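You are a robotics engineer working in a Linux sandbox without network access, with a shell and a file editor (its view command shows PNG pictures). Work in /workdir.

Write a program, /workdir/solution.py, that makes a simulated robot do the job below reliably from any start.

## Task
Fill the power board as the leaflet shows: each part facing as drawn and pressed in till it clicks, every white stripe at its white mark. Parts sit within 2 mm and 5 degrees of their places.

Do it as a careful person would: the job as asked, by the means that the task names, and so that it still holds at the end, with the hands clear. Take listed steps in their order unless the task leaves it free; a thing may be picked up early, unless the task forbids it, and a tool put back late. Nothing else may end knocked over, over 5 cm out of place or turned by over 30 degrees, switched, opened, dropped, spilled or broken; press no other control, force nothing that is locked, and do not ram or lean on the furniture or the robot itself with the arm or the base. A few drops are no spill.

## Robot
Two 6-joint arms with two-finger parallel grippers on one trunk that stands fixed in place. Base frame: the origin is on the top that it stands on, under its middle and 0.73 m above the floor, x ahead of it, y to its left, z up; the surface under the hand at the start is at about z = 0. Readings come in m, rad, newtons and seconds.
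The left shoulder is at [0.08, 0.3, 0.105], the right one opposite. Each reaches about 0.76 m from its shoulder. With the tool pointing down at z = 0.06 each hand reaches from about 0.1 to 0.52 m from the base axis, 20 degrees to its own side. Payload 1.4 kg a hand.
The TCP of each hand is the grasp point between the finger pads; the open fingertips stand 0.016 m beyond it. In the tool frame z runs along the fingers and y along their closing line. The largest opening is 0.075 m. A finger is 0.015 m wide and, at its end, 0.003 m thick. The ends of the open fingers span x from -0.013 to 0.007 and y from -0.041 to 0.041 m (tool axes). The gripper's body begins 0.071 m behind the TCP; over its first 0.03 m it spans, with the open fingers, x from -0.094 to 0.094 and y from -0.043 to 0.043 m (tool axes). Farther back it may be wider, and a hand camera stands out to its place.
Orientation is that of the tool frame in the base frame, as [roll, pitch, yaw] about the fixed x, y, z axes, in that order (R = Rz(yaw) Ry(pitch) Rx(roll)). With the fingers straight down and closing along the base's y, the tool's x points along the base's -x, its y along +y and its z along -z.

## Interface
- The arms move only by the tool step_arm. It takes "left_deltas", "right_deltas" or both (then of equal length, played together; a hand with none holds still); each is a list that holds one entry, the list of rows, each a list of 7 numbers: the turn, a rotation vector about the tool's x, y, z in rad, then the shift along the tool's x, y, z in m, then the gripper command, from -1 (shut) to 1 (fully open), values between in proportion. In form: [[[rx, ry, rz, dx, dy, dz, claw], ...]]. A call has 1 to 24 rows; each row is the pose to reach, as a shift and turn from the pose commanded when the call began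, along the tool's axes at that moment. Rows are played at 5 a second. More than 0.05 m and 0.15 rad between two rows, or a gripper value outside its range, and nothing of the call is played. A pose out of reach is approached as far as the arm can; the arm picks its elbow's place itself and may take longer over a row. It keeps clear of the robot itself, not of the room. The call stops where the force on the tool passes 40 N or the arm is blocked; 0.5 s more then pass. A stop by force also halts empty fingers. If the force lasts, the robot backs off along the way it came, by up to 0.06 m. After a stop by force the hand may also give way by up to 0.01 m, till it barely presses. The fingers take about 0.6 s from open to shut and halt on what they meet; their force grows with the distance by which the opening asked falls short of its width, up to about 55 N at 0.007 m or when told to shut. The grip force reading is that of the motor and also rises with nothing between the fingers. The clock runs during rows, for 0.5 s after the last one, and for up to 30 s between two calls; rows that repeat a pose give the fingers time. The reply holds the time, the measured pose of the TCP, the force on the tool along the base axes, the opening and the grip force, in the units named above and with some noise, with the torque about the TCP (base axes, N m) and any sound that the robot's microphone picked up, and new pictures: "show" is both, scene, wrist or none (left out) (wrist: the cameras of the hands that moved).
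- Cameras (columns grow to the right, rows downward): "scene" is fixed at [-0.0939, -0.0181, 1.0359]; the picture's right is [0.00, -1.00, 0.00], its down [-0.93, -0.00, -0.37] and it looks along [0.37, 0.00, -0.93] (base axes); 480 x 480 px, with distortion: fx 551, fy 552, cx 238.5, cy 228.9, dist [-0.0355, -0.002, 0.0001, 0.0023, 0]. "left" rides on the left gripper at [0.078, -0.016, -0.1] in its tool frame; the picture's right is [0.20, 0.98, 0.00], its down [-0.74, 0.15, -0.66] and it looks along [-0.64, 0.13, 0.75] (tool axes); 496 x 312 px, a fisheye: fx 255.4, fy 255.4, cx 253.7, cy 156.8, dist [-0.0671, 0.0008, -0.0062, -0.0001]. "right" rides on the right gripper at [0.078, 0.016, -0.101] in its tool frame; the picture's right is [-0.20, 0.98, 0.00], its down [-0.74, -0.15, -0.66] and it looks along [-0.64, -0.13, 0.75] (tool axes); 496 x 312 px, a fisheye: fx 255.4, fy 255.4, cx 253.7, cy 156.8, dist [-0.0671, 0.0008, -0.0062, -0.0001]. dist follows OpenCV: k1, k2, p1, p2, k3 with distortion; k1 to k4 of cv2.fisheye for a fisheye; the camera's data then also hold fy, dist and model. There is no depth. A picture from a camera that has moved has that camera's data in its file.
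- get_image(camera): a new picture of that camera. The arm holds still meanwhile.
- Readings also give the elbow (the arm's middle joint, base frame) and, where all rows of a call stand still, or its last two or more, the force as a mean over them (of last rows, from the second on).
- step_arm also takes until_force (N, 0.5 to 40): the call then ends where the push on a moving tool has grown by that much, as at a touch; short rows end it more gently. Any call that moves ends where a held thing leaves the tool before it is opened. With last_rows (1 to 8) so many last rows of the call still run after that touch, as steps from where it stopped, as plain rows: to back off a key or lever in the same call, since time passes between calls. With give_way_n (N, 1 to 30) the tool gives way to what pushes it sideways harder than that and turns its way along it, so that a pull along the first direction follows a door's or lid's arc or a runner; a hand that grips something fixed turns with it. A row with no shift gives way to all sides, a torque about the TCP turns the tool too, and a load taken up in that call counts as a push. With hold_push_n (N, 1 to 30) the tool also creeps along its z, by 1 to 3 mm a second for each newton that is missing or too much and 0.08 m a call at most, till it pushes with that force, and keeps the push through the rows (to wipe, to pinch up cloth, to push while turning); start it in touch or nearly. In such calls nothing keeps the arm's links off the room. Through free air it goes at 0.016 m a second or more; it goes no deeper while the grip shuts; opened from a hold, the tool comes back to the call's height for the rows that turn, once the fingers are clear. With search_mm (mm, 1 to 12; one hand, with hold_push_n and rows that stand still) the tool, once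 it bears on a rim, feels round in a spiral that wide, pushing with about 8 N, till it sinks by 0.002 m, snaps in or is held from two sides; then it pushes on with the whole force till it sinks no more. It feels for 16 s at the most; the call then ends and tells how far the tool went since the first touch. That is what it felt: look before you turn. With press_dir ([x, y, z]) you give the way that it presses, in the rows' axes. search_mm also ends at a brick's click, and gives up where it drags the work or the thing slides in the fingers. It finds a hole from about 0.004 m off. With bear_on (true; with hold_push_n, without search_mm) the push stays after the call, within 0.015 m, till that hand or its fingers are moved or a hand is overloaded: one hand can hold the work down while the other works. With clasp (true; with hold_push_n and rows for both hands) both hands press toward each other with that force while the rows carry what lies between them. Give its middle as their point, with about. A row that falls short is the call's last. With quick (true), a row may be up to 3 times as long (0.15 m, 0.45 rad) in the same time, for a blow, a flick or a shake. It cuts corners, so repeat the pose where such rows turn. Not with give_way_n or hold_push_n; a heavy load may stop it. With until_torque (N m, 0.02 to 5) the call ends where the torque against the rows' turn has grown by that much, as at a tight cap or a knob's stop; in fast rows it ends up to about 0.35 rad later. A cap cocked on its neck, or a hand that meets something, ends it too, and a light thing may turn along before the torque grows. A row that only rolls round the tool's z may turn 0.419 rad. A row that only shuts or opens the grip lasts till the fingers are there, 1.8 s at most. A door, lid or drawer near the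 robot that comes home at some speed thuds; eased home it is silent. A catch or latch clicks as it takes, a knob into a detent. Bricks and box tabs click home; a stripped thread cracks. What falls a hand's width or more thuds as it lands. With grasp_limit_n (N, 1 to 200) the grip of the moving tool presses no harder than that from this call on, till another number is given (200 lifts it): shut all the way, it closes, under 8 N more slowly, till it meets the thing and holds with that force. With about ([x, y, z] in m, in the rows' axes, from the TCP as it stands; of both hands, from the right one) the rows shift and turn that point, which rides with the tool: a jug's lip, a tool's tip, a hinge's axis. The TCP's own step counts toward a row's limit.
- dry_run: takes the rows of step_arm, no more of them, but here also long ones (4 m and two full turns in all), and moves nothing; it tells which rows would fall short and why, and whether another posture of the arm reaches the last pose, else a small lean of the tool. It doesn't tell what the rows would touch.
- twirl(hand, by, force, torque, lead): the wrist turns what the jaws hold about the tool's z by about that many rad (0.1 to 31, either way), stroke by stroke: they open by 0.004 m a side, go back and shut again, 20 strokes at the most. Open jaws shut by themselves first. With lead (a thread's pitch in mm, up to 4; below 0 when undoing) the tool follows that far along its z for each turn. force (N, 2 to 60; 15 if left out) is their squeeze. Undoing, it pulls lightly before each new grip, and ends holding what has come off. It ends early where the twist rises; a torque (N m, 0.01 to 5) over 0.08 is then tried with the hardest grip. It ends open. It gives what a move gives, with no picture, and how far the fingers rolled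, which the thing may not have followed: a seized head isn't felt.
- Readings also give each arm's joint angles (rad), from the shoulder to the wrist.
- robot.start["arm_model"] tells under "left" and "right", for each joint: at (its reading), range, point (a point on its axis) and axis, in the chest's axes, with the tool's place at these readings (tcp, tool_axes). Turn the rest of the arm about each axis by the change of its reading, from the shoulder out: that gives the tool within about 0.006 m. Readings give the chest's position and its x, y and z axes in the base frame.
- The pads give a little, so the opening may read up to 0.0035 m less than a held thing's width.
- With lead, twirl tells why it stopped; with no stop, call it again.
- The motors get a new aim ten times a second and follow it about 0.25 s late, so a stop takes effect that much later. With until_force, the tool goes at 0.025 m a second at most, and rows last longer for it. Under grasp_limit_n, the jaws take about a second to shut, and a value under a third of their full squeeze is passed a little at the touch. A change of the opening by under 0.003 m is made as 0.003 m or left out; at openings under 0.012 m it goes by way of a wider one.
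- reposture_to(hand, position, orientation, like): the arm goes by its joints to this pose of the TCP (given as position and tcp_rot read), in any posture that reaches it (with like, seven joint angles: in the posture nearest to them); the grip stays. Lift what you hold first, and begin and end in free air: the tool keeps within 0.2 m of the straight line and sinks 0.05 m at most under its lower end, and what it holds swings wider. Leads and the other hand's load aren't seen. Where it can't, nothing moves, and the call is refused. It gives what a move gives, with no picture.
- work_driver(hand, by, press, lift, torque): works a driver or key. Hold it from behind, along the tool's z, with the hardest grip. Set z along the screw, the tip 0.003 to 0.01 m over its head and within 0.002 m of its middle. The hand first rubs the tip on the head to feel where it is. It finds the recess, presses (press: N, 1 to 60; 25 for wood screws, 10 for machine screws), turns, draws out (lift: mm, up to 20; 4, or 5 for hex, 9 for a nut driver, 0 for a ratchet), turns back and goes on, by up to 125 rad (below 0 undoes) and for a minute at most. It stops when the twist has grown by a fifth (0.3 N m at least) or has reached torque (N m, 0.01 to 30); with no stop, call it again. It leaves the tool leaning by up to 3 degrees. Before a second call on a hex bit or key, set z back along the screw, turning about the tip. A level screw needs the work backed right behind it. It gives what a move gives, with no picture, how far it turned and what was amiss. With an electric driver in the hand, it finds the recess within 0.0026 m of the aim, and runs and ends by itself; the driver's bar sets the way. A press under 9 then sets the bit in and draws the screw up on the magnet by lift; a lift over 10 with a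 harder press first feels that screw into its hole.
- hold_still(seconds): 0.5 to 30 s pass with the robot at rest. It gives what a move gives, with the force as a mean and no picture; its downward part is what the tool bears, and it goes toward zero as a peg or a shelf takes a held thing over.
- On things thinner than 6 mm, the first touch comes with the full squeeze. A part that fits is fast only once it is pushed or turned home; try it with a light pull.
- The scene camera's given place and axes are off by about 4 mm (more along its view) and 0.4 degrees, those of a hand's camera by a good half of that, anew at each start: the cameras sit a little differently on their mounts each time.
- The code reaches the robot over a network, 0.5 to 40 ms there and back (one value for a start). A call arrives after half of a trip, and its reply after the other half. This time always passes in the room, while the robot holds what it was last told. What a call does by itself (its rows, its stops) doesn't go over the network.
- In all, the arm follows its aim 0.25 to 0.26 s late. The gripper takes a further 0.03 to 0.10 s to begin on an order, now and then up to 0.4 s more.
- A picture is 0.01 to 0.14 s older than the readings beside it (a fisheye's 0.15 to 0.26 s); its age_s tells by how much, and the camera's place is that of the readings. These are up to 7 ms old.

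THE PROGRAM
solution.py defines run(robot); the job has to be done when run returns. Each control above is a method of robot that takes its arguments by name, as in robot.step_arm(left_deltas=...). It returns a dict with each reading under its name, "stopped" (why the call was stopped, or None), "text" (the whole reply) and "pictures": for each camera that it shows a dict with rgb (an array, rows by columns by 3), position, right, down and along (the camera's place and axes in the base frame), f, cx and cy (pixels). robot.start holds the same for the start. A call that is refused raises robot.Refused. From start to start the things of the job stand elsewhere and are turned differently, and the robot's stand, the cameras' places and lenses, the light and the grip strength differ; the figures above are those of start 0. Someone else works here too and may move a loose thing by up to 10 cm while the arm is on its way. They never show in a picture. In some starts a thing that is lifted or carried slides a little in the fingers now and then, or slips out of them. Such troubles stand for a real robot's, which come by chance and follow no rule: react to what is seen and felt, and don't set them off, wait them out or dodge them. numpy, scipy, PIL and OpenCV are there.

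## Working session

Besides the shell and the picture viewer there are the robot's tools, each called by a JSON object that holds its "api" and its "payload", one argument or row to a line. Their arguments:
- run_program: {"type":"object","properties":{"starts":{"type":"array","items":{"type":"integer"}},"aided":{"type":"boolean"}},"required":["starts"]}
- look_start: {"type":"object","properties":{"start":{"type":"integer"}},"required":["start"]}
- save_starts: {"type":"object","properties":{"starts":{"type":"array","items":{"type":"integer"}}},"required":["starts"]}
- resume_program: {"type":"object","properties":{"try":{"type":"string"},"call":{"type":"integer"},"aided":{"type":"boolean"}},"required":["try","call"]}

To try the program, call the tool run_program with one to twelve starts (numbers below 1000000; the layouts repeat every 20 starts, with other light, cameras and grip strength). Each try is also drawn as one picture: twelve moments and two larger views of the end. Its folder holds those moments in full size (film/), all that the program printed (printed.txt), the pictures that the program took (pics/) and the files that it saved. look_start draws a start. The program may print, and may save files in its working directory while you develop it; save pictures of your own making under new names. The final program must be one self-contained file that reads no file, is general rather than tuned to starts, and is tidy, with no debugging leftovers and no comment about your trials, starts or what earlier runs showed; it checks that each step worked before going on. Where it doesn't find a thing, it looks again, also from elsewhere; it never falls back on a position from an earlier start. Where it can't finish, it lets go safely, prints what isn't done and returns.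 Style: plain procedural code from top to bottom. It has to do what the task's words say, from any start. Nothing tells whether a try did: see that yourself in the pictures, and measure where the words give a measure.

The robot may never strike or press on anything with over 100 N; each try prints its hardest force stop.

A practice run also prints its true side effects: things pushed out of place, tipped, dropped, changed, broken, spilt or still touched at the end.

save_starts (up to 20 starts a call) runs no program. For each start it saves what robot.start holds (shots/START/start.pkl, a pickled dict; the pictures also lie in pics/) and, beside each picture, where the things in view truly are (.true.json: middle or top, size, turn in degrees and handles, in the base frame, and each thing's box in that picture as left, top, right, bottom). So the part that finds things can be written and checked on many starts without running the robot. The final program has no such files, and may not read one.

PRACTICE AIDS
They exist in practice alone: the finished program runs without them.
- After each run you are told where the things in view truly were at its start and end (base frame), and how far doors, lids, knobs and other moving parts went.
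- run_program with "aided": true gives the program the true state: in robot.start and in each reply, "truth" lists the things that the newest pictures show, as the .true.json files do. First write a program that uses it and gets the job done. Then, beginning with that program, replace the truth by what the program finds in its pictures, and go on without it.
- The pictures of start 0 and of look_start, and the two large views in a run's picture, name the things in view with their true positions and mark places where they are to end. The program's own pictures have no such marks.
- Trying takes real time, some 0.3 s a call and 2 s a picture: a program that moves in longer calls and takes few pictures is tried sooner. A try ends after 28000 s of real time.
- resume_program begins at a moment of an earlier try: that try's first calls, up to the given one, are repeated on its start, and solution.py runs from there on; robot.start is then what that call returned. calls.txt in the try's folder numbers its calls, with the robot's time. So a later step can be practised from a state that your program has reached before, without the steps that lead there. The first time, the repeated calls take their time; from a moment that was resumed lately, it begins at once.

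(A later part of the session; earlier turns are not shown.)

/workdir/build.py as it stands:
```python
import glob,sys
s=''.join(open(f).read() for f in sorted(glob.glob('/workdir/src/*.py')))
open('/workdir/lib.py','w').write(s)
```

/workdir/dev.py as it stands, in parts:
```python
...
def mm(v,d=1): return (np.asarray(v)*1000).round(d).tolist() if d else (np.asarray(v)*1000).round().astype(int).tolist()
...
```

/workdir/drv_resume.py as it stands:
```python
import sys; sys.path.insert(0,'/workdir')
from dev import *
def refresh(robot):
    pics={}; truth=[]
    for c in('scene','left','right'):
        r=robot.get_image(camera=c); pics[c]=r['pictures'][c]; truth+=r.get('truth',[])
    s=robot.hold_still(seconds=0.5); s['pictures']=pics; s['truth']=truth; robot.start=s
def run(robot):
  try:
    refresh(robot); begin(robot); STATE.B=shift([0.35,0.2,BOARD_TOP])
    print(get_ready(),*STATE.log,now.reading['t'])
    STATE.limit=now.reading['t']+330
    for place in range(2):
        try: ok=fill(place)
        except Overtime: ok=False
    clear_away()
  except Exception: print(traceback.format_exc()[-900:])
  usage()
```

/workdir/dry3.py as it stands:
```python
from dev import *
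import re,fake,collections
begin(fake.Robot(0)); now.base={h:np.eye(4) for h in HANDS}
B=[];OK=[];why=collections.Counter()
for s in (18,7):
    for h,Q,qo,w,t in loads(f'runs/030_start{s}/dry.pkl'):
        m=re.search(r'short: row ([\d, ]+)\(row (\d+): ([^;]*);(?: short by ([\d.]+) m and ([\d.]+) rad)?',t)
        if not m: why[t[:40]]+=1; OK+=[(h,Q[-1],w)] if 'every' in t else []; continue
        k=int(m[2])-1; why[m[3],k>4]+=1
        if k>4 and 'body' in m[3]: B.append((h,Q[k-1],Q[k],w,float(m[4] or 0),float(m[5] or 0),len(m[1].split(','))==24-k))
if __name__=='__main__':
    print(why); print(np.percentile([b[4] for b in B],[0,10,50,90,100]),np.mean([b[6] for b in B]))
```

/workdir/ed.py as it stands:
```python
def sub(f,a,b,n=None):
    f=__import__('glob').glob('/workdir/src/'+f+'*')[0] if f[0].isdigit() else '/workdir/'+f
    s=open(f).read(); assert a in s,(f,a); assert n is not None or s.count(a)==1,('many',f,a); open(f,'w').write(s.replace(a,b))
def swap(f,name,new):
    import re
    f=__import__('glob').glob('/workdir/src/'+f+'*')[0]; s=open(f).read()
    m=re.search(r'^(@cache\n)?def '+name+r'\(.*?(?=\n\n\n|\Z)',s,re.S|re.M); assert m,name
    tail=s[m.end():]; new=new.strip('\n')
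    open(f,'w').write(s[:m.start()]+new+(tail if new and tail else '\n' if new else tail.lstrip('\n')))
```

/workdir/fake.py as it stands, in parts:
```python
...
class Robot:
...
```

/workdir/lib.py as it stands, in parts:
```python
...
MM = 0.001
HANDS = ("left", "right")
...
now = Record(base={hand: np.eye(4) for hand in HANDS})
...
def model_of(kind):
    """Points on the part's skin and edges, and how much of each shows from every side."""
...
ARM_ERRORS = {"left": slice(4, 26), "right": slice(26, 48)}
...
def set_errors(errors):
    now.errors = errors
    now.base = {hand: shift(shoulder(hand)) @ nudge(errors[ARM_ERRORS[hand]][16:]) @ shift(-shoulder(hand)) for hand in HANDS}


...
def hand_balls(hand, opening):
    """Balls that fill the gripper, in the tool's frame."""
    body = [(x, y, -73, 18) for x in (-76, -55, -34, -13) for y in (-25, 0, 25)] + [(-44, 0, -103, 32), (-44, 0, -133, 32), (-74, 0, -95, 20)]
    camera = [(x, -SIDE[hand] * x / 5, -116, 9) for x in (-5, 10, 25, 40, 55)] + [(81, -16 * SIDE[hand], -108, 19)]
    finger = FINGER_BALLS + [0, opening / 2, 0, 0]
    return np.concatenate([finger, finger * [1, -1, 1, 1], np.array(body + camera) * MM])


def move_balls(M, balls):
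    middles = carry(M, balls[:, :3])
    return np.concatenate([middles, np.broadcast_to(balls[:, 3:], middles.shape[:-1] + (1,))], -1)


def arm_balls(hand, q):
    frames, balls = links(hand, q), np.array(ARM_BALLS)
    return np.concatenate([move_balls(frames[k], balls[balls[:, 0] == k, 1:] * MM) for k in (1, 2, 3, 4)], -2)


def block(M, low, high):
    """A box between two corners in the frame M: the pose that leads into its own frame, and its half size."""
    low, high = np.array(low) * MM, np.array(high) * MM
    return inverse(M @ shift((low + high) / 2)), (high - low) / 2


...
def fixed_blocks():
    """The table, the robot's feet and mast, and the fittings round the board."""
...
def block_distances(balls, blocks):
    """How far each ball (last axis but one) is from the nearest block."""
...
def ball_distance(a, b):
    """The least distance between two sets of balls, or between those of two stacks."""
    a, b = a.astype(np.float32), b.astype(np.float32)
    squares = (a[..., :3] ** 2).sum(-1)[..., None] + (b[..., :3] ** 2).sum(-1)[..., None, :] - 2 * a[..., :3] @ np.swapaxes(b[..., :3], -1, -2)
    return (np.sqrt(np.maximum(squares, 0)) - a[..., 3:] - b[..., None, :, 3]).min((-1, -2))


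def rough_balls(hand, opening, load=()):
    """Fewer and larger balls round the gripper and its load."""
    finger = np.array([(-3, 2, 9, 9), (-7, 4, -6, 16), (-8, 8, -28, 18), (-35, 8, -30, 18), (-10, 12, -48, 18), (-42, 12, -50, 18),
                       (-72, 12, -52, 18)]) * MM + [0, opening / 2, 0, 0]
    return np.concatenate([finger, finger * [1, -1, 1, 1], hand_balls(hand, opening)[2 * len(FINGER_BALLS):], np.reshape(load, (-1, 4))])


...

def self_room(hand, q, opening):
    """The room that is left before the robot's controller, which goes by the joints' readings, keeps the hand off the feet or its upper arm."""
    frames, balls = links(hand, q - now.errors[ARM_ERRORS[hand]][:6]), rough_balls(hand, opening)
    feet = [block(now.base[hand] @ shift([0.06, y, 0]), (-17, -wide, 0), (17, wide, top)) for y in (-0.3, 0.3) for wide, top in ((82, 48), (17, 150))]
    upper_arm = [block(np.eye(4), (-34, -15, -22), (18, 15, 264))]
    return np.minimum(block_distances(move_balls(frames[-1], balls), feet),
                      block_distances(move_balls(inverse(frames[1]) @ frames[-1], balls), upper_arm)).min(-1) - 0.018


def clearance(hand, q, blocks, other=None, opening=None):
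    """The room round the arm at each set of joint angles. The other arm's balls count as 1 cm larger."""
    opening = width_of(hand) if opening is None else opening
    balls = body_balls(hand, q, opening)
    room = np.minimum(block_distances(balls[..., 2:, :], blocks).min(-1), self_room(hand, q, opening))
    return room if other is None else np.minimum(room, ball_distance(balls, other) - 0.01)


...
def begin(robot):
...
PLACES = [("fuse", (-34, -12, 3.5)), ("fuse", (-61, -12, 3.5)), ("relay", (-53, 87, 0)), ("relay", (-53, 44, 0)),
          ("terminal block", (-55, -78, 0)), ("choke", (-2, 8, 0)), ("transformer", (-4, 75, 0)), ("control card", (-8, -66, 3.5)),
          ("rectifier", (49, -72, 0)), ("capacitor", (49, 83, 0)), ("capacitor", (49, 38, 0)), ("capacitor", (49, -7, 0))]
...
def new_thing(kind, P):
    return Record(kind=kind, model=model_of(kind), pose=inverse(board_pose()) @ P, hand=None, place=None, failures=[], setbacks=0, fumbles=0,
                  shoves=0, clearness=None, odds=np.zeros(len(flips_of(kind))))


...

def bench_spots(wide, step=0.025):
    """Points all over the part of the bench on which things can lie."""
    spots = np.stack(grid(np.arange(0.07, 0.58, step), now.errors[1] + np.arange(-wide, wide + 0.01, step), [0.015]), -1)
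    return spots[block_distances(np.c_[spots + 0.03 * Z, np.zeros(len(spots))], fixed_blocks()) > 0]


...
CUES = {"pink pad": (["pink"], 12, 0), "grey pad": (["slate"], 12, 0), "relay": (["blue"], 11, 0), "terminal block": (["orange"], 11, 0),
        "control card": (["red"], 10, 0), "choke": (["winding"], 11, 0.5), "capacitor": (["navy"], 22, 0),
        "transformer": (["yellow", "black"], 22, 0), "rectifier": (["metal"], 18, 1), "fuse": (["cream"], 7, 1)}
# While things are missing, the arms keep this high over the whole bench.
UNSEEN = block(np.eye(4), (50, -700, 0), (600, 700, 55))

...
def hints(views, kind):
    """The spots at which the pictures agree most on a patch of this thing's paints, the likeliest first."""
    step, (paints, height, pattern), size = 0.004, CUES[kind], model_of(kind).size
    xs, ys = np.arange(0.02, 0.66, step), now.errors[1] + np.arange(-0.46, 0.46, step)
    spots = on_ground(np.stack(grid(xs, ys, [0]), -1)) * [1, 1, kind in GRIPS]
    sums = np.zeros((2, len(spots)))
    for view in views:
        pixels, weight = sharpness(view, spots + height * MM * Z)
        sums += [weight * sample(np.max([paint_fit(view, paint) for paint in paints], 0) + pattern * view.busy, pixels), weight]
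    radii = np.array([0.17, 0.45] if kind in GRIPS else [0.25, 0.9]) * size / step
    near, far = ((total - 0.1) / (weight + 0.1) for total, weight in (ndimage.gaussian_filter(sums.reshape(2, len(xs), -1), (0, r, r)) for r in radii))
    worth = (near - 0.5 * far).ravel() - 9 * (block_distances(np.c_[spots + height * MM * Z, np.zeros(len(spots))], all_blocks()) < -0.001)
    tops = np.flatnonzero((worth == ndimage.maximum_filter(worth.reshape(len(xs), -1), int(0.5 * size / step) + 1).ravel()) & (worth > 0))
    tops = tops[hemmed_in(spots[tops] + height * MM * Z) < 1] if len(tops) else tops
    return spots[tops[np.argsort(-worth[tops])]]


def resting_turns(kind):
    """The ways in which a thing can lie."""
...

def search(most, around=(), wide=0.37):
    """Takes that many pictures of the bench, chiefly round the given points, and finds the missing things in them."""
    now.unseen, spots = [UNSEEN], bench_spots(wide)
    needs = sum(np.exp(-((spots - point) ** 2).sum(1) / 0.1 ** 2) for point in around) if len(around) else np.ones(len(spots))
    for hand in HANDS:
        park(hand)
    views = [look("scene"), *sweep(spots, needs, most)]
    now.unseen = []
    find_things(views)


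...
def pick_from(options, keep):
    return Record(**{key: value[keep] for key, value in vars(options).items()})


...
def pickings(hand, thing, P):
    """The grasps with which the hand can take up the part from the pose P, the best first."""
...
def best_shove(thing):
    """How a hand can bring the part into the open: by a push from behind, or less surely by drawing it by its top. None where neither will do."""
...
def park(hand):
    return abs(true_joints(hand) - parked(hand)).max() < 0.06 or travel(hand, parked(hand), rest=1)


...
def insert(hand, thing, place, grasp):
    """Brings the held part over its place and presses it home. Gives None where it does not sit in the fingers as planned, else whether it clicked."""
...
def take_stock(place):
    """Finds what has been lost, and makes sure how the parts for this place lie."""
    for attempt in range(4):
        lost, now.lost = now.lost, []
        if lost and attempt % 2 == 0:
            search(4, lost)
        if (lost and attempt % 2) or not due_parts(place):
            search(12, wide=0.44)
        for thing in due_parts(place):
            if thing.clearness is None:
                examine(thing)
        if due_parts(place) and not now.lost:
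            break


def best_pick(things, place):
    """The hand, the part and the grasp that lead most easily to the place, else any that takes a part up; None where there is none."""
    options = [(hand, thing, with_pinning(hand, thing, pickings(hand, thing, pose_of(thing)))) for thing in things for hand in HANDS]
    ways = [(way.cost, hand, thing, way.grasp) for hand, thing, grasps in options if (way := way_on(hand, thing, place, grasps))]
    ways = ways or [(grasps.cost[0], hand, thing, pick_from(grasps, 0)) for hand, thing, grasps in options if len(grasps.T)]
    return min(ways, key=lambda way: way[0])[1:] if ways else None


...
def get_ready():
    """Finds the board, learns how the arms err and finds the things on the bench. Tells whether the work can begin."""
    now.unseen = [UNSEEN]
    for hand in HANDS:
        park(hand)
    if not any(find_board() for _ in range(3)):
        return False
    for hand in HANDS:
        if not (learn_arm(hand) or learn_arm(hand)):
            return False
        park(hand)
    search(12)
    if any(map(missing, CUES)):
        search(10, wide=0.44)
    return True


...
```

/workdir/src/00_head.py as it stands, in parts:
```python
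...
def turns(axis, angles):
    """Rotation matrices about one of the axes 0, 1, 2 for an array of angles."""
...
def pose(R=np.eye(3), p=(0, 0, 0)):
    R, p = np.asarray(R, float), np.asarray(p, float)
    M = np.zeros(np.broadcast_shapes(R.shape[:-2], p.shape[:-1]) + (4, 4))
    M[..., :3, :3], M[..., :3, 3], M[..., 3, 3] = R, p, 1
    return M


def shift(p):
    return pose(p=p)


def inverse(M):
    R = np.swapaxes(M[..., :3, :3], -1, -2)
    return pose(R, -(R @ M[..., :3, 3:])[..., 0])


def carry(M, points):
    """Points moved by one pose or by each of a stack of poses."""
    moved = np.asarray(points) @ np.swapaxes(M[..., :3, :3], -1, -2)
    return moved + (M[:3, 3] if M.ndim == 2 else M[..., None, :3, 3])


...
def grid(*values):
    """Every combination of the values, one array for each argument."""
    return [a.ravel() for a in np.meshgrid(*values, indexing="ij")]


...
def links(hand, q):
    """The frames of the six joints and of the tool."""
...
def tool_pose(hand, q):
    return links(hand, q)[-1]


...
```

View /workdir/v/a.png

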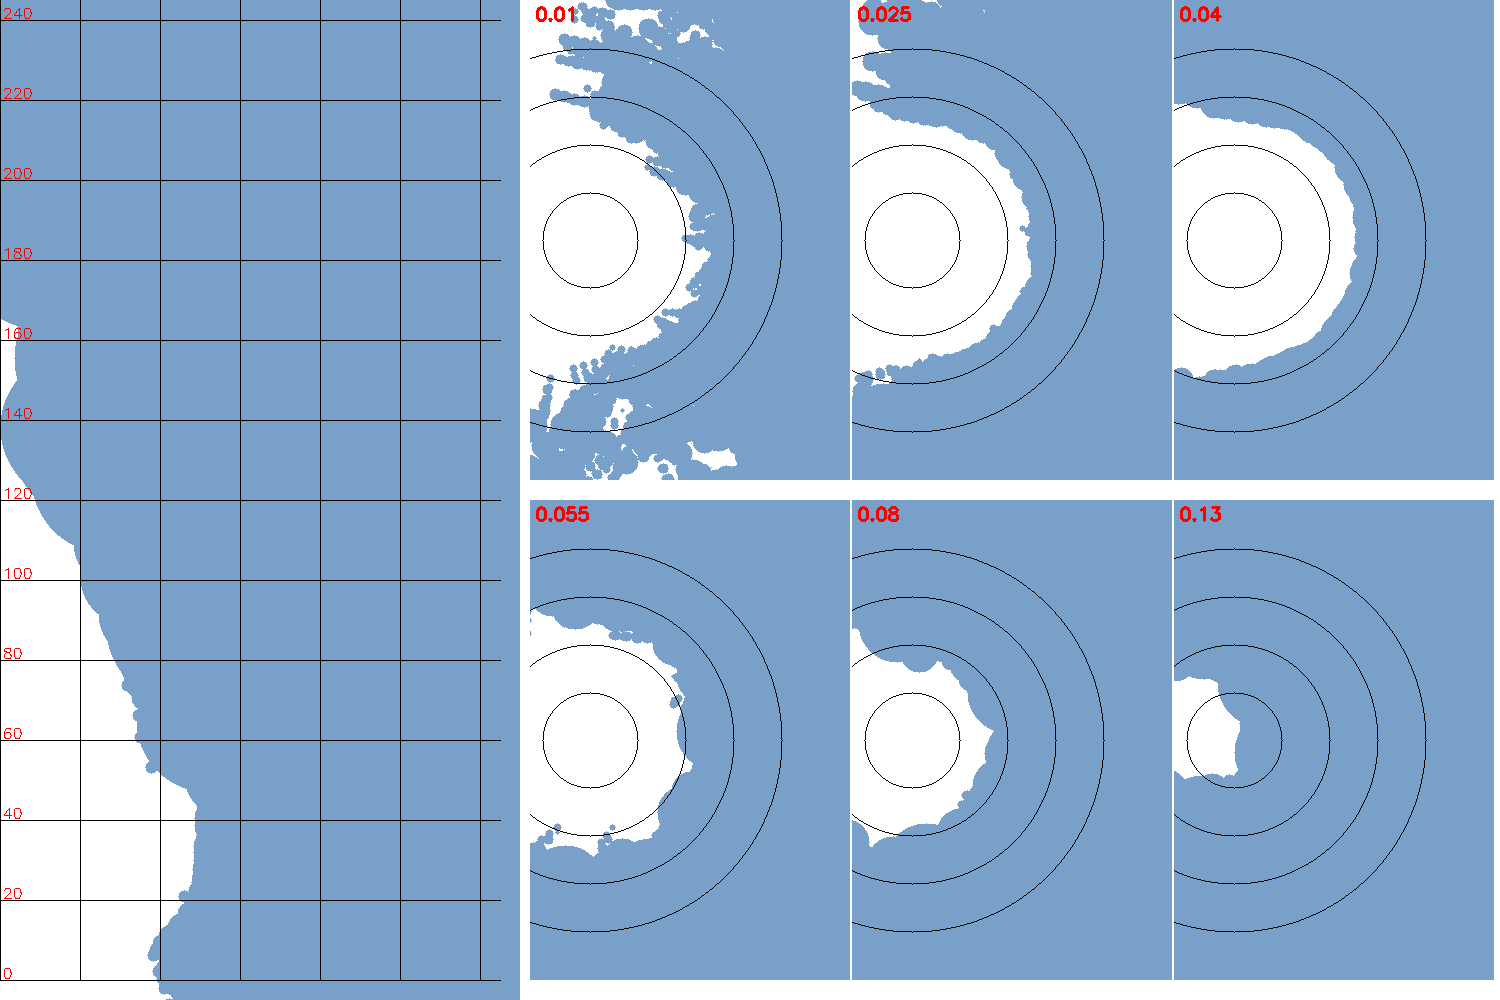

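```bash
cd /workdir; cat > /tmp/t.py <<'EOF'
from dry3 import *
from scipy.optimize import least_squares
def bal(h,q,w,rough=False): return move_balls(tool_pose(h,q),rough_balls(h,w) if rough else hand_balls(h,w))
for rough in (0,1):
    A=np.array([bal(h,(q+q2)/2,w,rough) for h,q,q2,w,*_ in B]); W=np.array([b[3] for b in B])
    def cyl(p,A=A):
        r=np.hypot(A[...,0]-p[3],A[...,1])-p[0]; z=np.maximum(A[...,2]-p[1],p[4]-A[...,2])
        return (np.hypot(np.maximum(r,0),np.maximum(z,0))+np.minimum(np.maximum(r,z),0)-A[...,3])
    def box(p,A=A):
        o=np.stack([abs(A[...,0])-p[0],abs(A[...,1])-p[3],np.maximum(A[...,2]-p[1],p[4]-A[...,2])],-1)
        return np.linalg.norm(np.maximum(o,0),axis=-1)+np.minimum(o.max(-1),0)-A[...,3]
    for name,f,p0 in(('cyl',cyl,[.035,.03,.02,0,0.01]),('box',box,[.025,.03,.02,.025,0.01])):
        r=least_squares(lambda p:f(p).min(1)-p[2],p0,loss='soft_l1',f_scale=0.003,x_scale=0.01); e=r.fun*1000
        print(rough,name,(r.x*1000).round(1),np.percentile(e,[0,2,10,25,50,75,90,98,100]).round(1),[np.median(e[W==w]).round(1) for w in(0,.025,.055)])
        if name=='cyl':
            k=f(r.x).argmin(1); T=(rough_balls if rough else hand_balls)('left',0)
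            for i in np.argsort(-e)[:8]: h,q,q2,w,*_=B[i]; G=tool_pose(h,q); print('    ',e[i].round(1),h,w,mm(T[k[i]],0),mm(G[:3,3],0),G[:3,2].round(2),G[:3,0].round(2))
EOF
PYTHONPATH=.:$PYTHONPATH python /tmp/t.py
```

```text
0 cyl [-49555.1 -21806.3  54205.9     -3.1  21881. ] [-11.5  -7.6  -3.8  -1.8   0.    1.8   4.2  23.   60.8] [np.float64(-0.6), np.float64(-0.2), np.float64(0.5)]
     60.8 right 0 [-34, 25, -73, 18] [32, -89, 125] [ 0.55  0.23 -0.8 ] [-0.7  -0.4  -0.59]
     46.2 left 0.025 [-30, 7, -19, 7] [34, 73, 157] [ 0.3  -0.29 -0.91] [0.95 0.2  0.25]
     44.0 right 0 [-10, -2, 14, 2] [-11, -99, 83] [-0.19  0.19 -0.96] [ 0.86 -0.44 -0.26]
     39.5 right 0.055 [-10, 2, 14, 2] [19, -86, 135] [ 0.45  0.39 -0.8 ] [ 0.09 -0.92 -0.39]
     35.2 right 0.025 [-10, -2, 14, 2] [-5, -71, 149] [ 0.04  0.3  -0.95] [ 0.99 -0.14  0.  ]
     34.2 left 0.055 [3, -2, 14, 2] [-7, 103, 103] [ 0.18  0.06 -0.98] [-0.98  0.01 -0.18]
     31.0 right 0.025 [-74, 12, -49, 12] [-7, -86, 106] [-0.08  0.39 -0.92] [-0.1  -0.92 -0.39]
     29.9 right 0.025 [-74, -12, -49, 12] [57, -49, 144] [ 0.03  0.41 -0.91] [ 0.96 -0.28 -0.09]
0 box [-32.4  31.4  90.1 -25.7  46.8] [-15.   -9.7  -5.8  -3.    0.    2.7   5.9  28.9  59.3] [np.float64(-0.5), np.float64(0.5), np.float64(0.1)]
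1 cyl [-127691.2  -49527.1  137019.8      -3.4   49596.1] [-14.8  -8.5  -6.2  -3.4  -0.    3.3   7.1  18.6  54.8] [np.float64(-0.5), np.float64(-0.1), np.float64(0.8)]
     54.8 right 0 [-7, 4, -6, 16] [32, -89, 125] [ 0.55  0.23 -0.8 ] [-0.7  -0.4  -0.59]
     42.2 right 0 [-7, -4, -6, 16] [-11, -99, 83] [-0.19  0.19 -0.96] [ 0.86 -0.44 -0.26]
     39.5 right 0.055 [-35, 8, -30, 18] [19, -86, 135] [ 0.45  0.39 -0.8 ] [ 0.09 -0.92 -0.39]
     37.8 left 0.025 [-35, 8, -30, 18] [34, 73, 157] [ 0.3  -0.29 -0.91] [0.95 0.2  0.25]
     31.5 right 0.025 [-3, -2, 9, 9] [-5, -71, 149] [ 0.04  0.3  -0.95] [ 0.99 -0.14  0.  ]
     27.3 left 0.055 [-7, -4, -6, 16] [-7, 103, 103] [ 0.18  0.06 -0.98] [-0.98  0.01 -0.18]
     26.3 right 0.025 [-72, 12, -52, 18] [-7, -86, 106] [-0.08  0.39 -0.92] [-0.1  -0.92 -0.39]
     22.8 right 0.025 [-72, -12, -52, 18] [57, -49, 144] [ 0.03  0.41 -0.91] [ 0.96 -0.28 -0.09]
1 box [-1321.1  -497.5  1844.3 -1109.5   563. ] [-20.7 -12.3  -8.4  -4.1  -0.1   4.9   9.1  17.8  42.5] [np.float64(-1.0), np.float64(0.7), np.float64(0.0)]
```

```bash
cd /workdir; cat > /tmp/t.py <<'EOF'
from dry3 import *
from scipy.optimize import least_squares
def bal(h,q,w,rough=False): return move_balls(tool_pose(h,q),rough_balls(h,w) if rough else hand_balls(h,w))
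for rough in (0,1):
    A=np.array([bal(h,(q+q2)/2,w,rough) for h,q,q2,w,*_ in B]); W=np.array([b[3] for b in B]); T=(rough_balls if rough else hand_balls)('left',0)
    def sph(p,A=A): return np.linalg.norm(A[...,:3]-[p[0],0,p[1]],axis=-1)-A[...,3]
    r=least_squares(lambda p:sph(p).min(1)-p[2],[0,.035,.055],loss='cauchy',f_scale=0.003,x_scale=0.01); e=r.fun*1000
    print(rough,(r.x*1000).round(1),np.percentile(e,[0,2,10,25,50,75,90,95,98,100]).round(1),[np.median(e[W==w]).round(1) for w in(0,.025,.055)])
    k=sph(r.x).argmin(1)
    if not rough:
      for zz in np.unique(T[k][:,2]): m=T[k][:,2]==zz; print('  ballz',zz*1000,m.sum(),np.percentile(e[m],[0,10,50,90,100]).round(1))
      for i in np.argsort(-e)[:22]: h,q,q2,w,*_=B[i]; G=tool_pose(h,q); print('    ',e[i].round(1),h,w,mm(T[k[i]],0),mm(G[:3,3],0),G[:3,2].round(2),'self',mm(self_room(h,q2,w)),q2.round(2))
EOF
PYTHONPATH=.:$PYTHONPATH python /tmp/t.py
```

```text
0 [ 0.1 37.6 50.7] [-13.8  -8.3  -3.2  -1.7   0.1   2.4   8.7  23.9  37.6  70.8] [np.float64(-0.4), np.float64(0.6), np.float64(0.1)]
  ballz -108.0 3 [25.6 26.  27.7 30.9 31.7]
  ballz -73.0 14 [-11.8  -4.4  -2.3   3.2  11.7]
  ballz -49.0 44 [-9.3 -5.8 -0.   3.6  7.5]
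  ballz -38.0 54 [-4.9 -1.9  1.6 11.4 20.9]
  ballz -28.0 59 [-4.4 -2.4 -0.6  5.8 37.5]
  ballz -19.0 58 [-4.4 -2.7 -0.3  2.7 19.6]
  ballz -11.0 32 [-4.4 -2.1 -0.1 24.2 32.3]
  ballz -4.0 30 [-4.8 -2.2  0.4  3.  23.8]
  ballz 2.0 25 [-3.5 -1.9 -0.4  2.3  3.5]
  ballz 7.0 16 [-8.  -3.7 -0.2  1.   2.1]
  ballz 11.0 15 [-8.6 -2.8  0.5  3.5  4.7]
  ballz 14.5 122 [-13.8  -5.5   1.5  31.8  70.8]
     70.8 left 0.025 [-10, 2, 14, 2] [34, 73, 157] [ 0.3  -0.29 -0.91] self 50.0 [ 2.13 -0.2   1.99  1.26  1.99 -0.88]
     64.0 right 0 [3, 2, 14, 2] [32, -89, 125] [ 0.55  0.23 -0.8 ] self 50.0 [ 2.   -0.22  2.04  1.33  2.21  1.51]
     62.6 left 0.055 [-10, 2, 14, 2] [61, 53, 149] [ 0.06 -0.2  -0.98] self 50.0 [ 1.83 -0.24  1.98  1.23  1.68 -1.38]
     61.5 right 0.025 [-6, -2, 14, 2] [-5, -71, 149] [ 0.04  0.3  -0.95] self 50.0 [ 2.11 -0.25  1.99  1.17  1.76 -0.91]
     57.8 right 0.025 [-10, 2, 14, 2] [57, -49, 144] [ 0.03  0.41 -0.91] self 50.0 [ 1.83 -0.37  2.11  1.    1.71 -1.03]
     54.3 left 0.055 [-1, 2, 14, 2] [-4, 51, 149] [-0.08 -0.45 -0.89] self 50.0 [ 1.72 -0.34  2.05  0.95  1.55  0.56]
     48.8 right 0.055 [-10, 2, 14, 2] [19, -86, 135] [ 0.45  0.39 -0.8 ] self 50.0 [ 2.13 -0.19  2.02  1.2   2.2   0.53]
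     44.5 right 0 [-10, 2, 14, 2] [67, 21, 121] [-0.02  0.42 -0.91] self 50.0 [ 1.67 -0.09  1.96  0.84  1.6  -0.71]
     44.1 right 0 [-10, -2, 14, 2] [-11, -99, 83] [-0.19  0.19 -0.96] self 50.0 [ 1.94 -0.31  2.24  0.96  1.46 -0.71]
     37.7 right 0.025 [-10, -2, 14, 2] [-7, -86, 106] [-0.08  0.39 -0.92] self 50.0 [ 1.82 -0.4   2.24  0.89  1.59  0.33]
     37.5 left 0.055 [-39, -8, -28, 8] [18, 115, 78] [ 0.44 -0.2  -0.88] self 50.0 [ 2.07 -0.14  2.17  1.15  2.07  0.79]
     37.2 right 0 [-10, 2, 14, 2] [29, -55, 124] [-0.14  0.4  -0.91] self 50.0 [ 1.75 -0.34  2.12  0.92  1.5  -0.52]
     35.1 left 0.055 [3, -2, 14, 2] [-7, 103, 103] [ 0.18  0.06 -0.98] self 50.0 [ 1.82 -0.17  2.05  1.36  1.73  1.82]
     32.3 right 0.055 [3, -2, 14, 2] [-2, -88, 116] [-0.47  0.1  -0.88] self 50.0 [ 1.67 -0.28  2.1   1.15  1.1  -1.17]
     32.3 right 0.055 [3, 5, -11, 5] [98, -13, 25] [-0.07 -0.14 -0.99] self 50.0 [1.31 0.35 1.85 1.1  1.54 1.07]
     31.7 left 0.025 [81, -16, -108, 19] [97, -3, 24] [-0.07 -0.17 -0.98] self 50.0 [1.27 0.14 2.11 0.75 1.46 1.13]
     29.6 right 0 [3, 5, -11, 5] [77, -47, 28] [-0.11  0.08 -0.99] self 50.0 [ 1.26 -0.05  2.3   0.84  1.44  1.62]
     27.7 right 0.025 [81, -16, -108, 19] [80, 52, 14] [-0.09 -0.11 -0.99] self 50.0 [1.41 0.6  1.52 1.14 1.5  0.69]
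     27.1 right 0.025 [-10, -2, 14, 2] [66, -49, 99] [-0.21  0.06 -0.98] self 50.0 [ 1.59 -0.08  1.98  1.18  1.36 -1.31]
     26.6 right 0.055 [-10, 2, 14, 2] [51, -41, 104] [-0.16  0.46 -0.87] self 50.0 [ 1.72 -0.46  2.34  0.76  1.48 -1.25]
     25.6 right 0.055 [81, -16, -108, 19] [97, 7, 10] [-0.12  0.09 -0.99] self 50.0 [1.25 0.24 2.06 0.8  1.43 1.23]
     25.4 right 0.055 [3, 5, -11, 5] [90, 34, 26] [ 0.03 -0.25 -0.97] self 50.0 [1.45 0.66 1.39 1.33 1.63 0.59]
1 [-0.5 37.2 47.3] [-12.1  -8.6  -5.8  -3.5   0.6   4.2   8.9  25.6  41.4  75.9] [np.float64(-0.7), np.float64(0.8), np.float64(1.2)]
```

```bash
cd /workdir; cat > /tmp/t.py <<'EOF'
from dry3 import *
def bal(h,q,w): return np.r_[move_balls(tool_pose(h,q),hand_balls(h,w)),arm_balls(h,q)[4:]]
n=len(hand_balls('left',0)); T=np.r_[hand_balls('left',0),np.zeros((8,4))]
def sph(A): return (np.linalg.norm(A[...,:3]-[0,0,.0375],axis=-1)-A[...,3]).min(-1)-0.0507
rows=[]
for h,q,q2,w,*_ in B:
    A=bal(h,(q+q2)/2,w); e=sph(A); d=np.hypot(A[:,0],A[:,1])-A[:,3]+9*(A[:,2]<0.08); k=d.argmin()
    if e>0.007: rows.append((e,h,w,mm(A[n-1,:3],0),round(d[k]*1000),k-n if k>=n else mm(T[k],0),mm(A[k,:3],0),mm(self_room(h,q2,w))))
for r in sorted(rows,key=lambda r:r[3][2]): print(round(r[0]*1000),*r[1:])
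print('allowed, nearest to axis')
rows=[]
for h,q,w in [(h,q,w) for h,q,_,w,*_ in B]+OK:
    A=bal(h,q,w); d=np.hypot(A[:,0],A[:,1])-A[:,3]+9*(A[:,2]<0.08); k=d.argmin(); rows.append((round(d[k]*1000),k-n if k>=n else mm(T[k],0),mm(A[k,:3],0)))
for r in sorted(rows,key=lambda r:r[0])[:14]: print(*r)
print(np.percentile([r[0] for r in rows],[1,5,10,25,50]))
EOF
PYTHONPATH=.:$PYTHONPATH python /tmp/t.py
```

```text
8 left 0 [189, -31, 16] 34 [-76, -25, -73, 18] [52, 2, 95] 50.0
9 left 0.025 [88, 181, 67] 65 [-74, -12, -49, 12] [71, 29, 134] 8.699999809265137
11 left 0 [-58, 62, 69] 10 6 [7, 47, 193] 50.0
9 right 0 [-66, -184, 83] 25 [-76, 25, -73, 18] [4, -43, 115] 50.0
8 right 0.055 [191, -90, 83] 42 [-74, 12, -49, 12] [54, 6, 82] 50.0
12 left 0 [123, 90, 87] 12 6 [13, 49, 194] 50.0
12 left 0 [-71, 130, 91] 3 6 [18, 37, 190] 50.0
13 right 0.055 [145, -122, 100] 28 [-76, -25, -73, 18] [2, -46, 135] 50.0
10 left 0 [35, 89, 100] 22 4 [61, 23, 270] 50.0
11 left 0.055 [120, 152, 102] 17 [-76, 0, -73, 18] [27, 22, 123] 50.0
8 left 0.055 [90, 157, 104] 27 [-10, -2, 14, 2] [17, 23, 95] 49.900001525878906
19 right 0 [-91, -164, 106] 21 6 [-13, -57, 203] 50.0
8 left 0.055 [103, 114, 110] 31 6 [-31, 61, 194] 50.0
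11 right 0.025 [-72, -93, 111] -4 6 [9, -33, 221] 50.0
19 left 0.025 [106, 50, 111] 11 6 [-6, 48, 189] 50.0
22 right 0 [95, -116, 116] 39 6 [-44, -63, 202] 50.0
19 right 0 [23, -10, 126] 6 [81, -16, -108, 19] [23, -10, 126] 50.0
17 right 0 [121, -104, 127] -10 [-76, 25, -73, 18] [4, -7, 181] 50.0
26 right 0.055 [28, 11, 128] 11 [81, -16, -108, 19] [28, 11, 128] 50.0
21 left 0.025 [24, 3, 129] 5 [81, -16, -108, 19] [24, 3, 129] 50.0
24 right 0.055 [15, 22, 129] 8 [81, -16, -108, 19] [15, 22, 129] 50.0
14 left 0.025 [139, 83, 130] 14 6 [1, 52, 192] 50.0
28 right 0.025 [17, 22, 131] 8 [81, -16, -108, 19] [17, 22, 131] 50.0
24 right 0.025 [22, -4, 134] 3 [81, -16, -108, 19] [22, -4, 134] 49.29999923706055
12 right 0.055 [19, 8, 134] 1 [81, -16, -108, 19] [19, 8, 134] 50.0
32 left 0.025 [19, 12, 136] 4 [81, -16, -108, 19] [19, 12, 136] 50.0
32 right 0.055 [20, -1, 138] 1 [81, -16, -108, 19] [20, -1, 138] 50.0
38 left 0.055 [-61, 204, 141] 35 [-76, -25, -73, 18] [-21, 48, 156] 50.0
25 right 0.055 [20, 9, 142] 3 [81, -16, -108, 19] [20, 9, 142] 50.0
14 left 0 [14, 18, 144] 4 [81, -16, -108, 19] [14, 18, 144] 50.0
30 right 0 [17, -12, 146] 2 [81, -16, -108, 19] [17, -12, 146] 50.0
12 left 0 [1, 31, 148] 12 [81, -16, -108, 19] [1, 31, 148] 50.0
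20 right 0 [4, -29, 151] 10 [81, -16, -108, 19] [4, -29, 151] 50.0
14 left 0 [176, 48, 152] 3 [-76, 25, -73, 18] [13, 17, 163] 50.0
24 left 0.055 [-16, 36, 163] 21 [81, -16, -108, 19] [-16, 36, 163] 46.5
64 right 0 [-92, -130, 163] 40 6 [-52, -58, 283] 50.0
44 right 0 [73, -166, 164] 30 6 [-35, -59, 268] 50.0
32 right 0.055 [113, -130, 173] 12 6 [33, -38, 292] 50.0
27 right 0.055 [142, -111, 173] 11 [-74, -12, -49, 12] [-8, -21, 181] 50.0
38 right 0.025 [-22, -200, 174] 23 6 [-2, -60, 296] 50.0
18 left 0 [-16, -32, 180] 15 [55, -11, -116, 9] [10, -21, 178] 50.0
49 right 0.055 [-37, -198, 184] 27 [-76, -25, -73, 18] [1, -45, 235] 50.0
27 right 0.025 [160, -87, 187] -2 [-76, -25, -73, 18] [13, -10, 187] 50.0
37 right 0 [81, -161, 188] 0 [-76, -25, -73, 18] [10, -15, 224] 50.0
45 right 0 [113, -87, 190] -6 [-55, 25, -73, 18] [9, 8, 196] 50.0
35 left 0.055 [-106, 79, 194] 0 6 [-7, 38, 268] 50.0
54 left 0.055 [-43, 159, 218] -6 [-74, -12, -49, 12] [-5, -4, 231] 50.0
17 left 0.055 [-35, 77, 223] 25 [3, -2, 14, 2] [20, 18, 102] 50.0
58 right 0.025 [125, -128, 229] 15 [-74, -12, -49, 12] [-10, -25, 205] 50.0
8 left 0.055 [1, -64, 238] 30 [3, 4, -4, 4] [18, -29, 105] 50.0
62 right 0.025 [69, -127, 248] 48 [-4, -12, -49, 12] [-7, -59, 203] 50.0
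63 left 0.055 [135, 85, 257] -2 6 [-7, 35, 319] 50.0
71 left 0.025 [76, 133, 270] 44 [-39, 8, -28, 8] [-10, 52, 179] 50.0
allowed, nearest to axis
-11 6 [23, 14, 288]
-10 6 [26, 11, 369]
-9 [-76, 25, -73, 18] [7, -6, 181]
-7 [-74, -12, -49, 12] [-5, -1, 231]
-7 [-21, 12, -49, 12] [2, 5, 231]
-5 [-74, 12, -49, 12] [2, 6, 202]
-4 [-55, 25, -73, 18] [12, 9, 196]
-3 [-39, -12, -49, 12] [7, -6, 223]
-3 5 [35, -1, 304]
-2 7 [35, 7, 340]
-1 6 [-5, 37, 319]
-1 6 [11, -35, 222]
-1 6 [32, -18, 210]
-1 [-76, -25, -73, 18] [13, 10, 243]
[-3.53  5.   13.   25.   40.  ]
```

```bash
cd /workdir; cat > /tmp/e.py <<'EOF'
from ed import *
swap('25','self_room','''
def self_room(hand, q, opening):
    """The room that is left before the robot's controller, which goes by the joints' readings, keeps the hand off the feet, its upper arm or the mast."""
    frames, balls = links(hand, q - now.errors[ARM_ERRORS[hand]][:6]), rough_balls(hand, opening)
    feet = [block(now.base[hand] @ shift([0.06, y, 0]), (-17, -wide, 0), (17, wide, top)) for y in (-0.3, 0.3) for wide, top in ((82, 48), (17, 150))]
    upper_arm = [block(np.eye(4), (-34, -15, -22), (18, 15, 264))]
    mast = move_balls(inverse(frames[-1]) @ now.base[hand], np.array([(0, 0, 37.5, 54)]) * MM)
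    room = np.minimum(block_distances(move_balls(frames[-1], balls), feet), block_distances(move_balls(inverse(frames[1]) @ frames[-1], balls), upper_arm))
    return np.minimum(room.min(-1) - 0.018, ball_distance(mast, hand_balls(hand, opening)))
''')
EOF
PYTHONPATH=. python /tmp/e.py && python build.py; cat > /tmp/t.py <<'EOF'
from dry3 import *
now.errors[4:10]=0; now.errors[26:32]=0
e=np.array([self_room(h,q2,w) for h,q,q2,w,*_ in B]); c=np.array([clearance(h,q2,fixed_blocks()[1:],None,w) for h,q,q2,w,*_ in B])
print(np.percentile(e*1000,[0,10,50,75,85,90,95,100]).round(1),np.percentile(c*1000,[0,10,50,75,85,90,95,98,99,100]).round(1))
for i in np.argsort(-c)[:12]: h,q,q2,w,*_=B[i]; print(mm(c[i]),h,w,q2.round(2),mm(tool_pose(h,q2)[:3,3],0))
EOF
PYTHONPATH=.:$PYTHONPATH python /tmp/t.py
cat > pmap.py <<'EOF'
import sys,time,fake
from dev import *
kind=sys.argv[1]; r=fake.Robot(0); begin(r); now.unseen=[]
now.first_errors[:2]=0.35,float(sys.argv[2]); set_errors(now.first_errors)
for h in HANDS: park(h)
rng=np.random.default_rng(1); place=[k for k,_ in PLACES].index(kind); m=model_of(kind)
xs=np.arange(-0.02,0.6,0.03); ys=np.arange(0.5,-0.01,-0.03)
print('      '+' '.join(f'{x*100:2.0f}' for x in xs))
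for y in ys:
    row=''
    for x in xs:
        R=turns(2,rng.uniform(0,6.3))@resting_turns(kind)[0]; c=np.array([x,y,0]); c[2]=-((m.corners-m.middle)@R[2]).min(); P=pose(R,c-R@m.middle)
        t=new_thing(kind,P); t.clearness=1; now.things=[t]
        if block_distances(np.insert(carry(P,m.edge),3,0,-1),fixed_blocks()[1:]).min()<0.003: row+=' # '; continue
        if 0.15<x<0.45 and y<0.4 and (y<0.15 or x>0.2): row+='   '; continue
        g=[pickings(h,t,P) for h in HANDS]
        row+=' . ' if any(len(a.T) and a.cost[0]<12 for a in g) else ' p ' if any(len(a.T) for a in g) else ' s ' if best_shove(t) else ' X '
    print(f'{y:5.2f}',row,flush=True)
EOF
(PYTHONPATH=.:$PYTHONPATH python pmap.py fuse 0 > /tmp/m1.txt 2>&1 &  PYTHONPATH=.:$PYTHONPATH python pmap.py relay 0 > /tmp/m2.txt 2>&1; wait); cat /tmp/m1.txt /tmp/m2.txt
```

```text
[-19.1  -8.5  -5.2  -2.8  -1.    3.7  18.4  50. ] [-37.5 -19.   -7.6  -5.2  -3.7  -3.   -1.7  -0.3   2.2  10. ]
10.0 right 0.025 [ 2.11 -0.25  1.99  1.17  1.76 -0.91] [-4, -66, 149]
8.100000381469727 left 0.025 [ 2.13 -0.2   1.99  1.26  1.99 -0.88] [32, 69, 157]
3.9000000953674316 left 0.025 [ 1.18 -0.37  2.62  0.3   0.94 -0.26] [67, 47, 42]
3.299999952316284 right 0 [ 2.   -0.22  2.04  1.33  2.21  1.51] [31, -84, 125]
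2.4000000953674316 right 0.055 [ 1.39 -0.08  2.38  0.31  1.42 -1.03] [130, 19, 27]
2.0999999046325684 right 0 [ 1.98 -0.23  2.44  0.72  1.53 -1.17] [2, -80, 23]
0.10000000149011612 right 0.025 [1.05 0.21 2.46 0.97 0.66 1.53] [9, -71, 49]
-0.0 right 0.055 [0.95 0.07 2.52 0.79 0.72 1.15] [32, -79, 46]
-0.10000000149011612 right 0.025 [ 1.09 -0.12  2.52  0.31  0.94  0.79] [68, -21, 42]
-0.20000000298023224 left 0.025 [ 1.27 -0.24  2.41  0.84  1.25  1.52] [35, 63, 56]
-0.6000000238418579 left 0.055 [0.92 0.39 2.35 0.98 0.6  1.41] [48, 49, 40]
-0.6000000238418579 right 0.055 [1.25 0.42 1.8  1.04 1.18 0.36] [79, 3, 31]
      -2  1  4  7 10 13 16 19 22 25 28 31 34 37 40 43 46 49 52 55 58
 0.50  .  .  .  .  .  .  .  .  #  #  #  #  #  #  #  s  .  .  #  #  # 
 0.47  .  .  .  .  .  .  .  .  #  #  #  #  #  #  #  .  .  .  #  #  # 
 0.44  .  .  .  .  .  .  .  .  #  #  #  #  X  s  s  .  .  .  #  #  # 
 0.41  .  .  #  #  #  .  .  .  .  .  #  .  #  #  .  .  .  .  #  #  # 
 0.38  .  #  #  #  #  s  .  .              #  #        .  .  #  #  # 
 0.35  s  #  #  #  #  #  .  .                          .  .  #  #  # 
 0.32  .  #  #  #  #  #  .  .                          .  .  #  #  # 
 0.29  s  #  #  #  #  #  .  .                          .  .  .  .  s 
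 0.26  .  #  #  #  #  #  .  .                          .  .  .  .  s 
 0.23  .  #  #  #  #  .  .  .                          .  .  .  #  s 
 0.20  .  #  #  #  #  .  .  .                          .  .  #  #  # 
 0.17  .  s  s  s  .  .  .  .                          .  .  #  #  # 
 0.14  .  .  .  .  .  .                 #     #  #  #  .  .  #  #  # 
 0.11  .  .  .  .  .  .              #  #  #  #  #  #  .  .  #  #  # 
 0.08  .  s  .  .  .  .              #  #  #  #  #  #  .  .  #  #  # 
 0.05  #  #  #  .  .  .              #  #  #  #  #  #  .  .  #  #  # 
 0.02  #  #  #  .  .  .              #  #  #  #  #  #  .  .  #  #  # 
      -2  1  4  7 10 13 16 19 22 25 28 31 34 37 40 43 46 49 52 55 58
 0.50  .  .  .  .  .  .  .  #  #  #  #  #  #  #  #  .  .  s  #  #  # 
 0.47  .  .  .  .  .  .  .  .  #  #  #  #  #  #  #  .  .  .  #  #  # 
 0.44  .  .  .  .  .  .  .  .  #  #  #  s  s  s  .  .  .  .  #  #  # 
 0.41  .  .  #  #  #  .  .  .  .  #  .  .  #  #  .  .  .  .  #  #  # 
 0.38  .  #  #  #  #  .  .  .              #  #        .  .  #  #  # 
 0.35  .  #  #  #  #  #  .  .                          .  .  #  #  # 
 0.32  .  #  #  #  #  #  .  .                          .  .  #  #  # 
 0.29  .  #  #  #  #  #  .  .                          .  .  .  .  s 
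 0.26  .  #  #  #  #  #  .  .                          .  .  .  .  . 
 0.23  .  #  #  #  #  .  .  .                          .  .  #  #  # 
 0.20  .  #  #  #  #  .  .  .                          .  .  #  #  # 
 0.17  .  .  p  .  .  .  .  .                          .  .  #  #  # 
 0.14  .  .  .  .  .  .              #  #  #  #  #     .  .  #  #  # 
 0.11  .  .  .  .  .  .           #  #  #  #  #  #  #  .  .  #  #  # 
 0.08  .  .  .  .  .  .              #  #  #  #  #  #  .  .  #  #  # 
 0.05  #  #  #  .  .  .           #  #  #  #  #  #  #  .  .  #  #  # 
 0.02  #  #  #  s  .  .              #  #  #  #  #  #  .  .  #  #  # 
```

```bash
cd /workdir; grep -n "bench_spots\|wide" src/4*.py src/7*.py | cut -c1-200; cat > /tmp/e.py <<'EOF'
from ed import *
sub('45','''def bench_spots(wide, step=0.025):
    """Points all over the part of the bench on which things can lie."""
    spots = np.stack(grid(np.arange(0.07, 0.58, step), now.errors[1] + np.arange(-wide, wide + 0.01, step), [0.015]), -1)''','''def bench_spots(beyond, step=0.025):
    """Points all over the part of the bench on which things usually lie, and that far beyond it."""
    spots = np.stack(grid(np.arange(0.07 - beyond, 0.58, step), now.errors[1] + np.arange(-0.37 - beyond, 0.38 + beyond, step), [0.015]), -1)''')
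sub('47','def search(most, around=(), wide=0.37):','def search(most, around=(), beyond=0.07):')
sub('47','bench_spots(wide)','bench_spots(beyond)')
sub('47','np.arange(0.02, 0.66, step), now.errors[1] + np.arange(-0.46, 0.46, step)','np.arange(-0.02, 0.66, step), now.errors[1] + np.arange(-0.48, 0.48, step)')
sub('47','UNSEEN = block(np.eye(4), (50, -700, 0), (600, 700, 55))','UNSEEN = block(np.eye(4), (0, -700, 0), (600, 700, 55))')
sub('70','search(12, wide=0.44)','search(12)')
sub('70','''    search(12)
    if any(map(missing, CUES)):
        search(10, wide=0.44)''','''    search(12, beyond=0)
    if any(map(missing, CUES)):
        search(10)''')
sub('70','''    ways = ways or [(grasps.cost[0], hand, thing, pick_from(grasps, 0)) for hand, thing, grasps in options if len(grasps.T)]
''','''    ways += [(grasps.cost[0] + (8 if thing.fumbles >= 2 else 1000), hand, thing, pick_from(grasps, 0)) for hand, thing, grasps in options if len(grasps.T)]
''')
EOF
PYTHONPATH=. python /tmp/e.py && python build.py; cp drv_resume.py solution.py; cat svy.py | head -30
```

```text
src/45_looking.py:100:def bench_spots(wide, step=0.025):
src/45_looking.py:102:    spots = np.stack(grid(np.arange(0.07, 0.58, step), now.errors[1] + np.arange(-wide, wide + 0.01, step), [0.015]), -1)
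src/47_finding.py:178:def search(most, around=(), wide=0.37):
src/47_finding.py:180:    now.unseen, spots = [UNSEEN], bench_spots(wide)
src/70_job.py:31:            search(12, wide=0.44)
src/70_job.py:128:        search(10, wide=0.44)
# two.sh svy.py TAG : find_things on logged surveys
from offl import *
import sys
runs=RUNS+'022_11 022_13 022_14 022_17 022_19 022_62 022_63 022_75 024_24 024_25 024_34 024_37 024_40 024_41 024_51 024_75'.split()
for run in runs[18:][int(sys.argv[1])::2]:
    try: views,truth=survey(run)
    except FileNotFoundError: continue
    now.phantoms=[]; t0=time.process_time()
    V=[v for v in views if 'learn_arm' not in v.tag and 'find_board' not in v.tag]
    find_things(V); out=[]
    for t in truth:
        d=[np.linalg.norm((middle_of(x)-t.c)[:2]) for x in now.things if x.kind==t.kind]
        if not d or min(d)>(.012 if t.kind in GRIPS else .02): out.append(f"{t.kind[:5]}:{min(d,default=-.001)*1000:.0f}")
    print(run,len(V),len(truth),len(now.things),*out,f'{time.process_time()-t0:.0f}s',flush=True)
```

{"api": "resume_program", "payload": {
  "try": "027_start118",
  "call": 79,
  "aided": true
}}

```text
start 118: the program ran to its end; ended at 514 s after 215 calls; force stops 0; side effects: none; picture: runs/031_start118/film.png
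truly, at the start (base frame, m): striped capacitor middle [0.292, 0.563, 0.018], turned 41.0 degrees; striped capacitor middle [0.161, 0.376, 0.018], turned 3.0 degrees; striped capacitor middle [0.512, 0.182, 0.017], turned -175.0 degrees; board relay middle [0.157, 0.465, 0.008], turned -136.0 degrees; board relay middle [0.226, 0.158, 0.008], turned -74.0 degrees; ring choke middle [0.174, 0.322, 0.008], turned 78.0 degrees; finned rectifier middle [0.15, 0.171, 0.013], turned 20.0 degrees; board transformer middle [0.149, 0.082, 0.022], turned 41.0 degrees; terminal block middle [0.494, 0.007, 0.008], turned 60.0 degrees; cartridge fuse middle [0.472, 0.273, 0.005], turned 48.0 degrees; cartridge fuse middle [0.177, -0.047, 0.005], turned 76.0 degrees; control card middle [0.506, -0.107, 0.006], turned 160.0 degrees; fan rotor middle [0.395, -0.365, 0.012], turned -90.0 degrees; fan housing middle [0.36, -0.205, 0.021], turned -90.0 degrees; pink parts pad middle [0.35, 0.405, 0.006], turned -90.0 degrees; push rivet middle [0.24, -0.307, 0.014], turned -90.0 degrees
truly, at the end (base frame, m): striped capacitor middle [0.292, 0.563, 0.018], turned 41.0 degrees; striped capacitor middle [0.161, 0.376, 0.018], turned 3.0 degrees; striped capacitor middle [0.512, 0.182, 0.017], turned -175.0 degrees; board relay middle [0.157, 0.465, 0.008], turned -136.0 degrees; board relay middle [0.226, 0.158, 0.008], turned -74.0 degrees; ring choke middle [0.174, 0.322, 0.008], turned 78.0 degrees; finned rectifier middle [0.15, 0.171, 0.013], turned 20.0 degrees; board transformer middle [0.149, 0.082, 0.022], turned 41.0 degrees; terminal block middle [0.494, 0.007, 0.008], turned 60.0 degrees; cartridge fuse middle [0.316, 0.188, 0.029], turned 90.0 degrees; cartridge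 fuse middle [0.289, 0.189, 0.029], turned -90.0 degrees; control card middle [0.506, -0.107, 0.006], turned 160.0 degrees; shaft cap middle [0.27, -0.39, 0.006], turned -90.0 degrees; pink parts pad middle [0.35, 0.405, 0.006], turned -90.0 degrees; finger guard middle [0.35, -0.515, 0.014], turned -90.0 degrees; fan rotor middle [0.395, -0.365, 0.012], turned -90.0 degrees
True S12+13-tra S10+1 354.2
0 fus E1.0 E0.8 Pl top 12N Il1 67s 
1 fus Pr Dr? E0.9 Pl top 12N Il1 87s 
t514 cpu55 mem477
```

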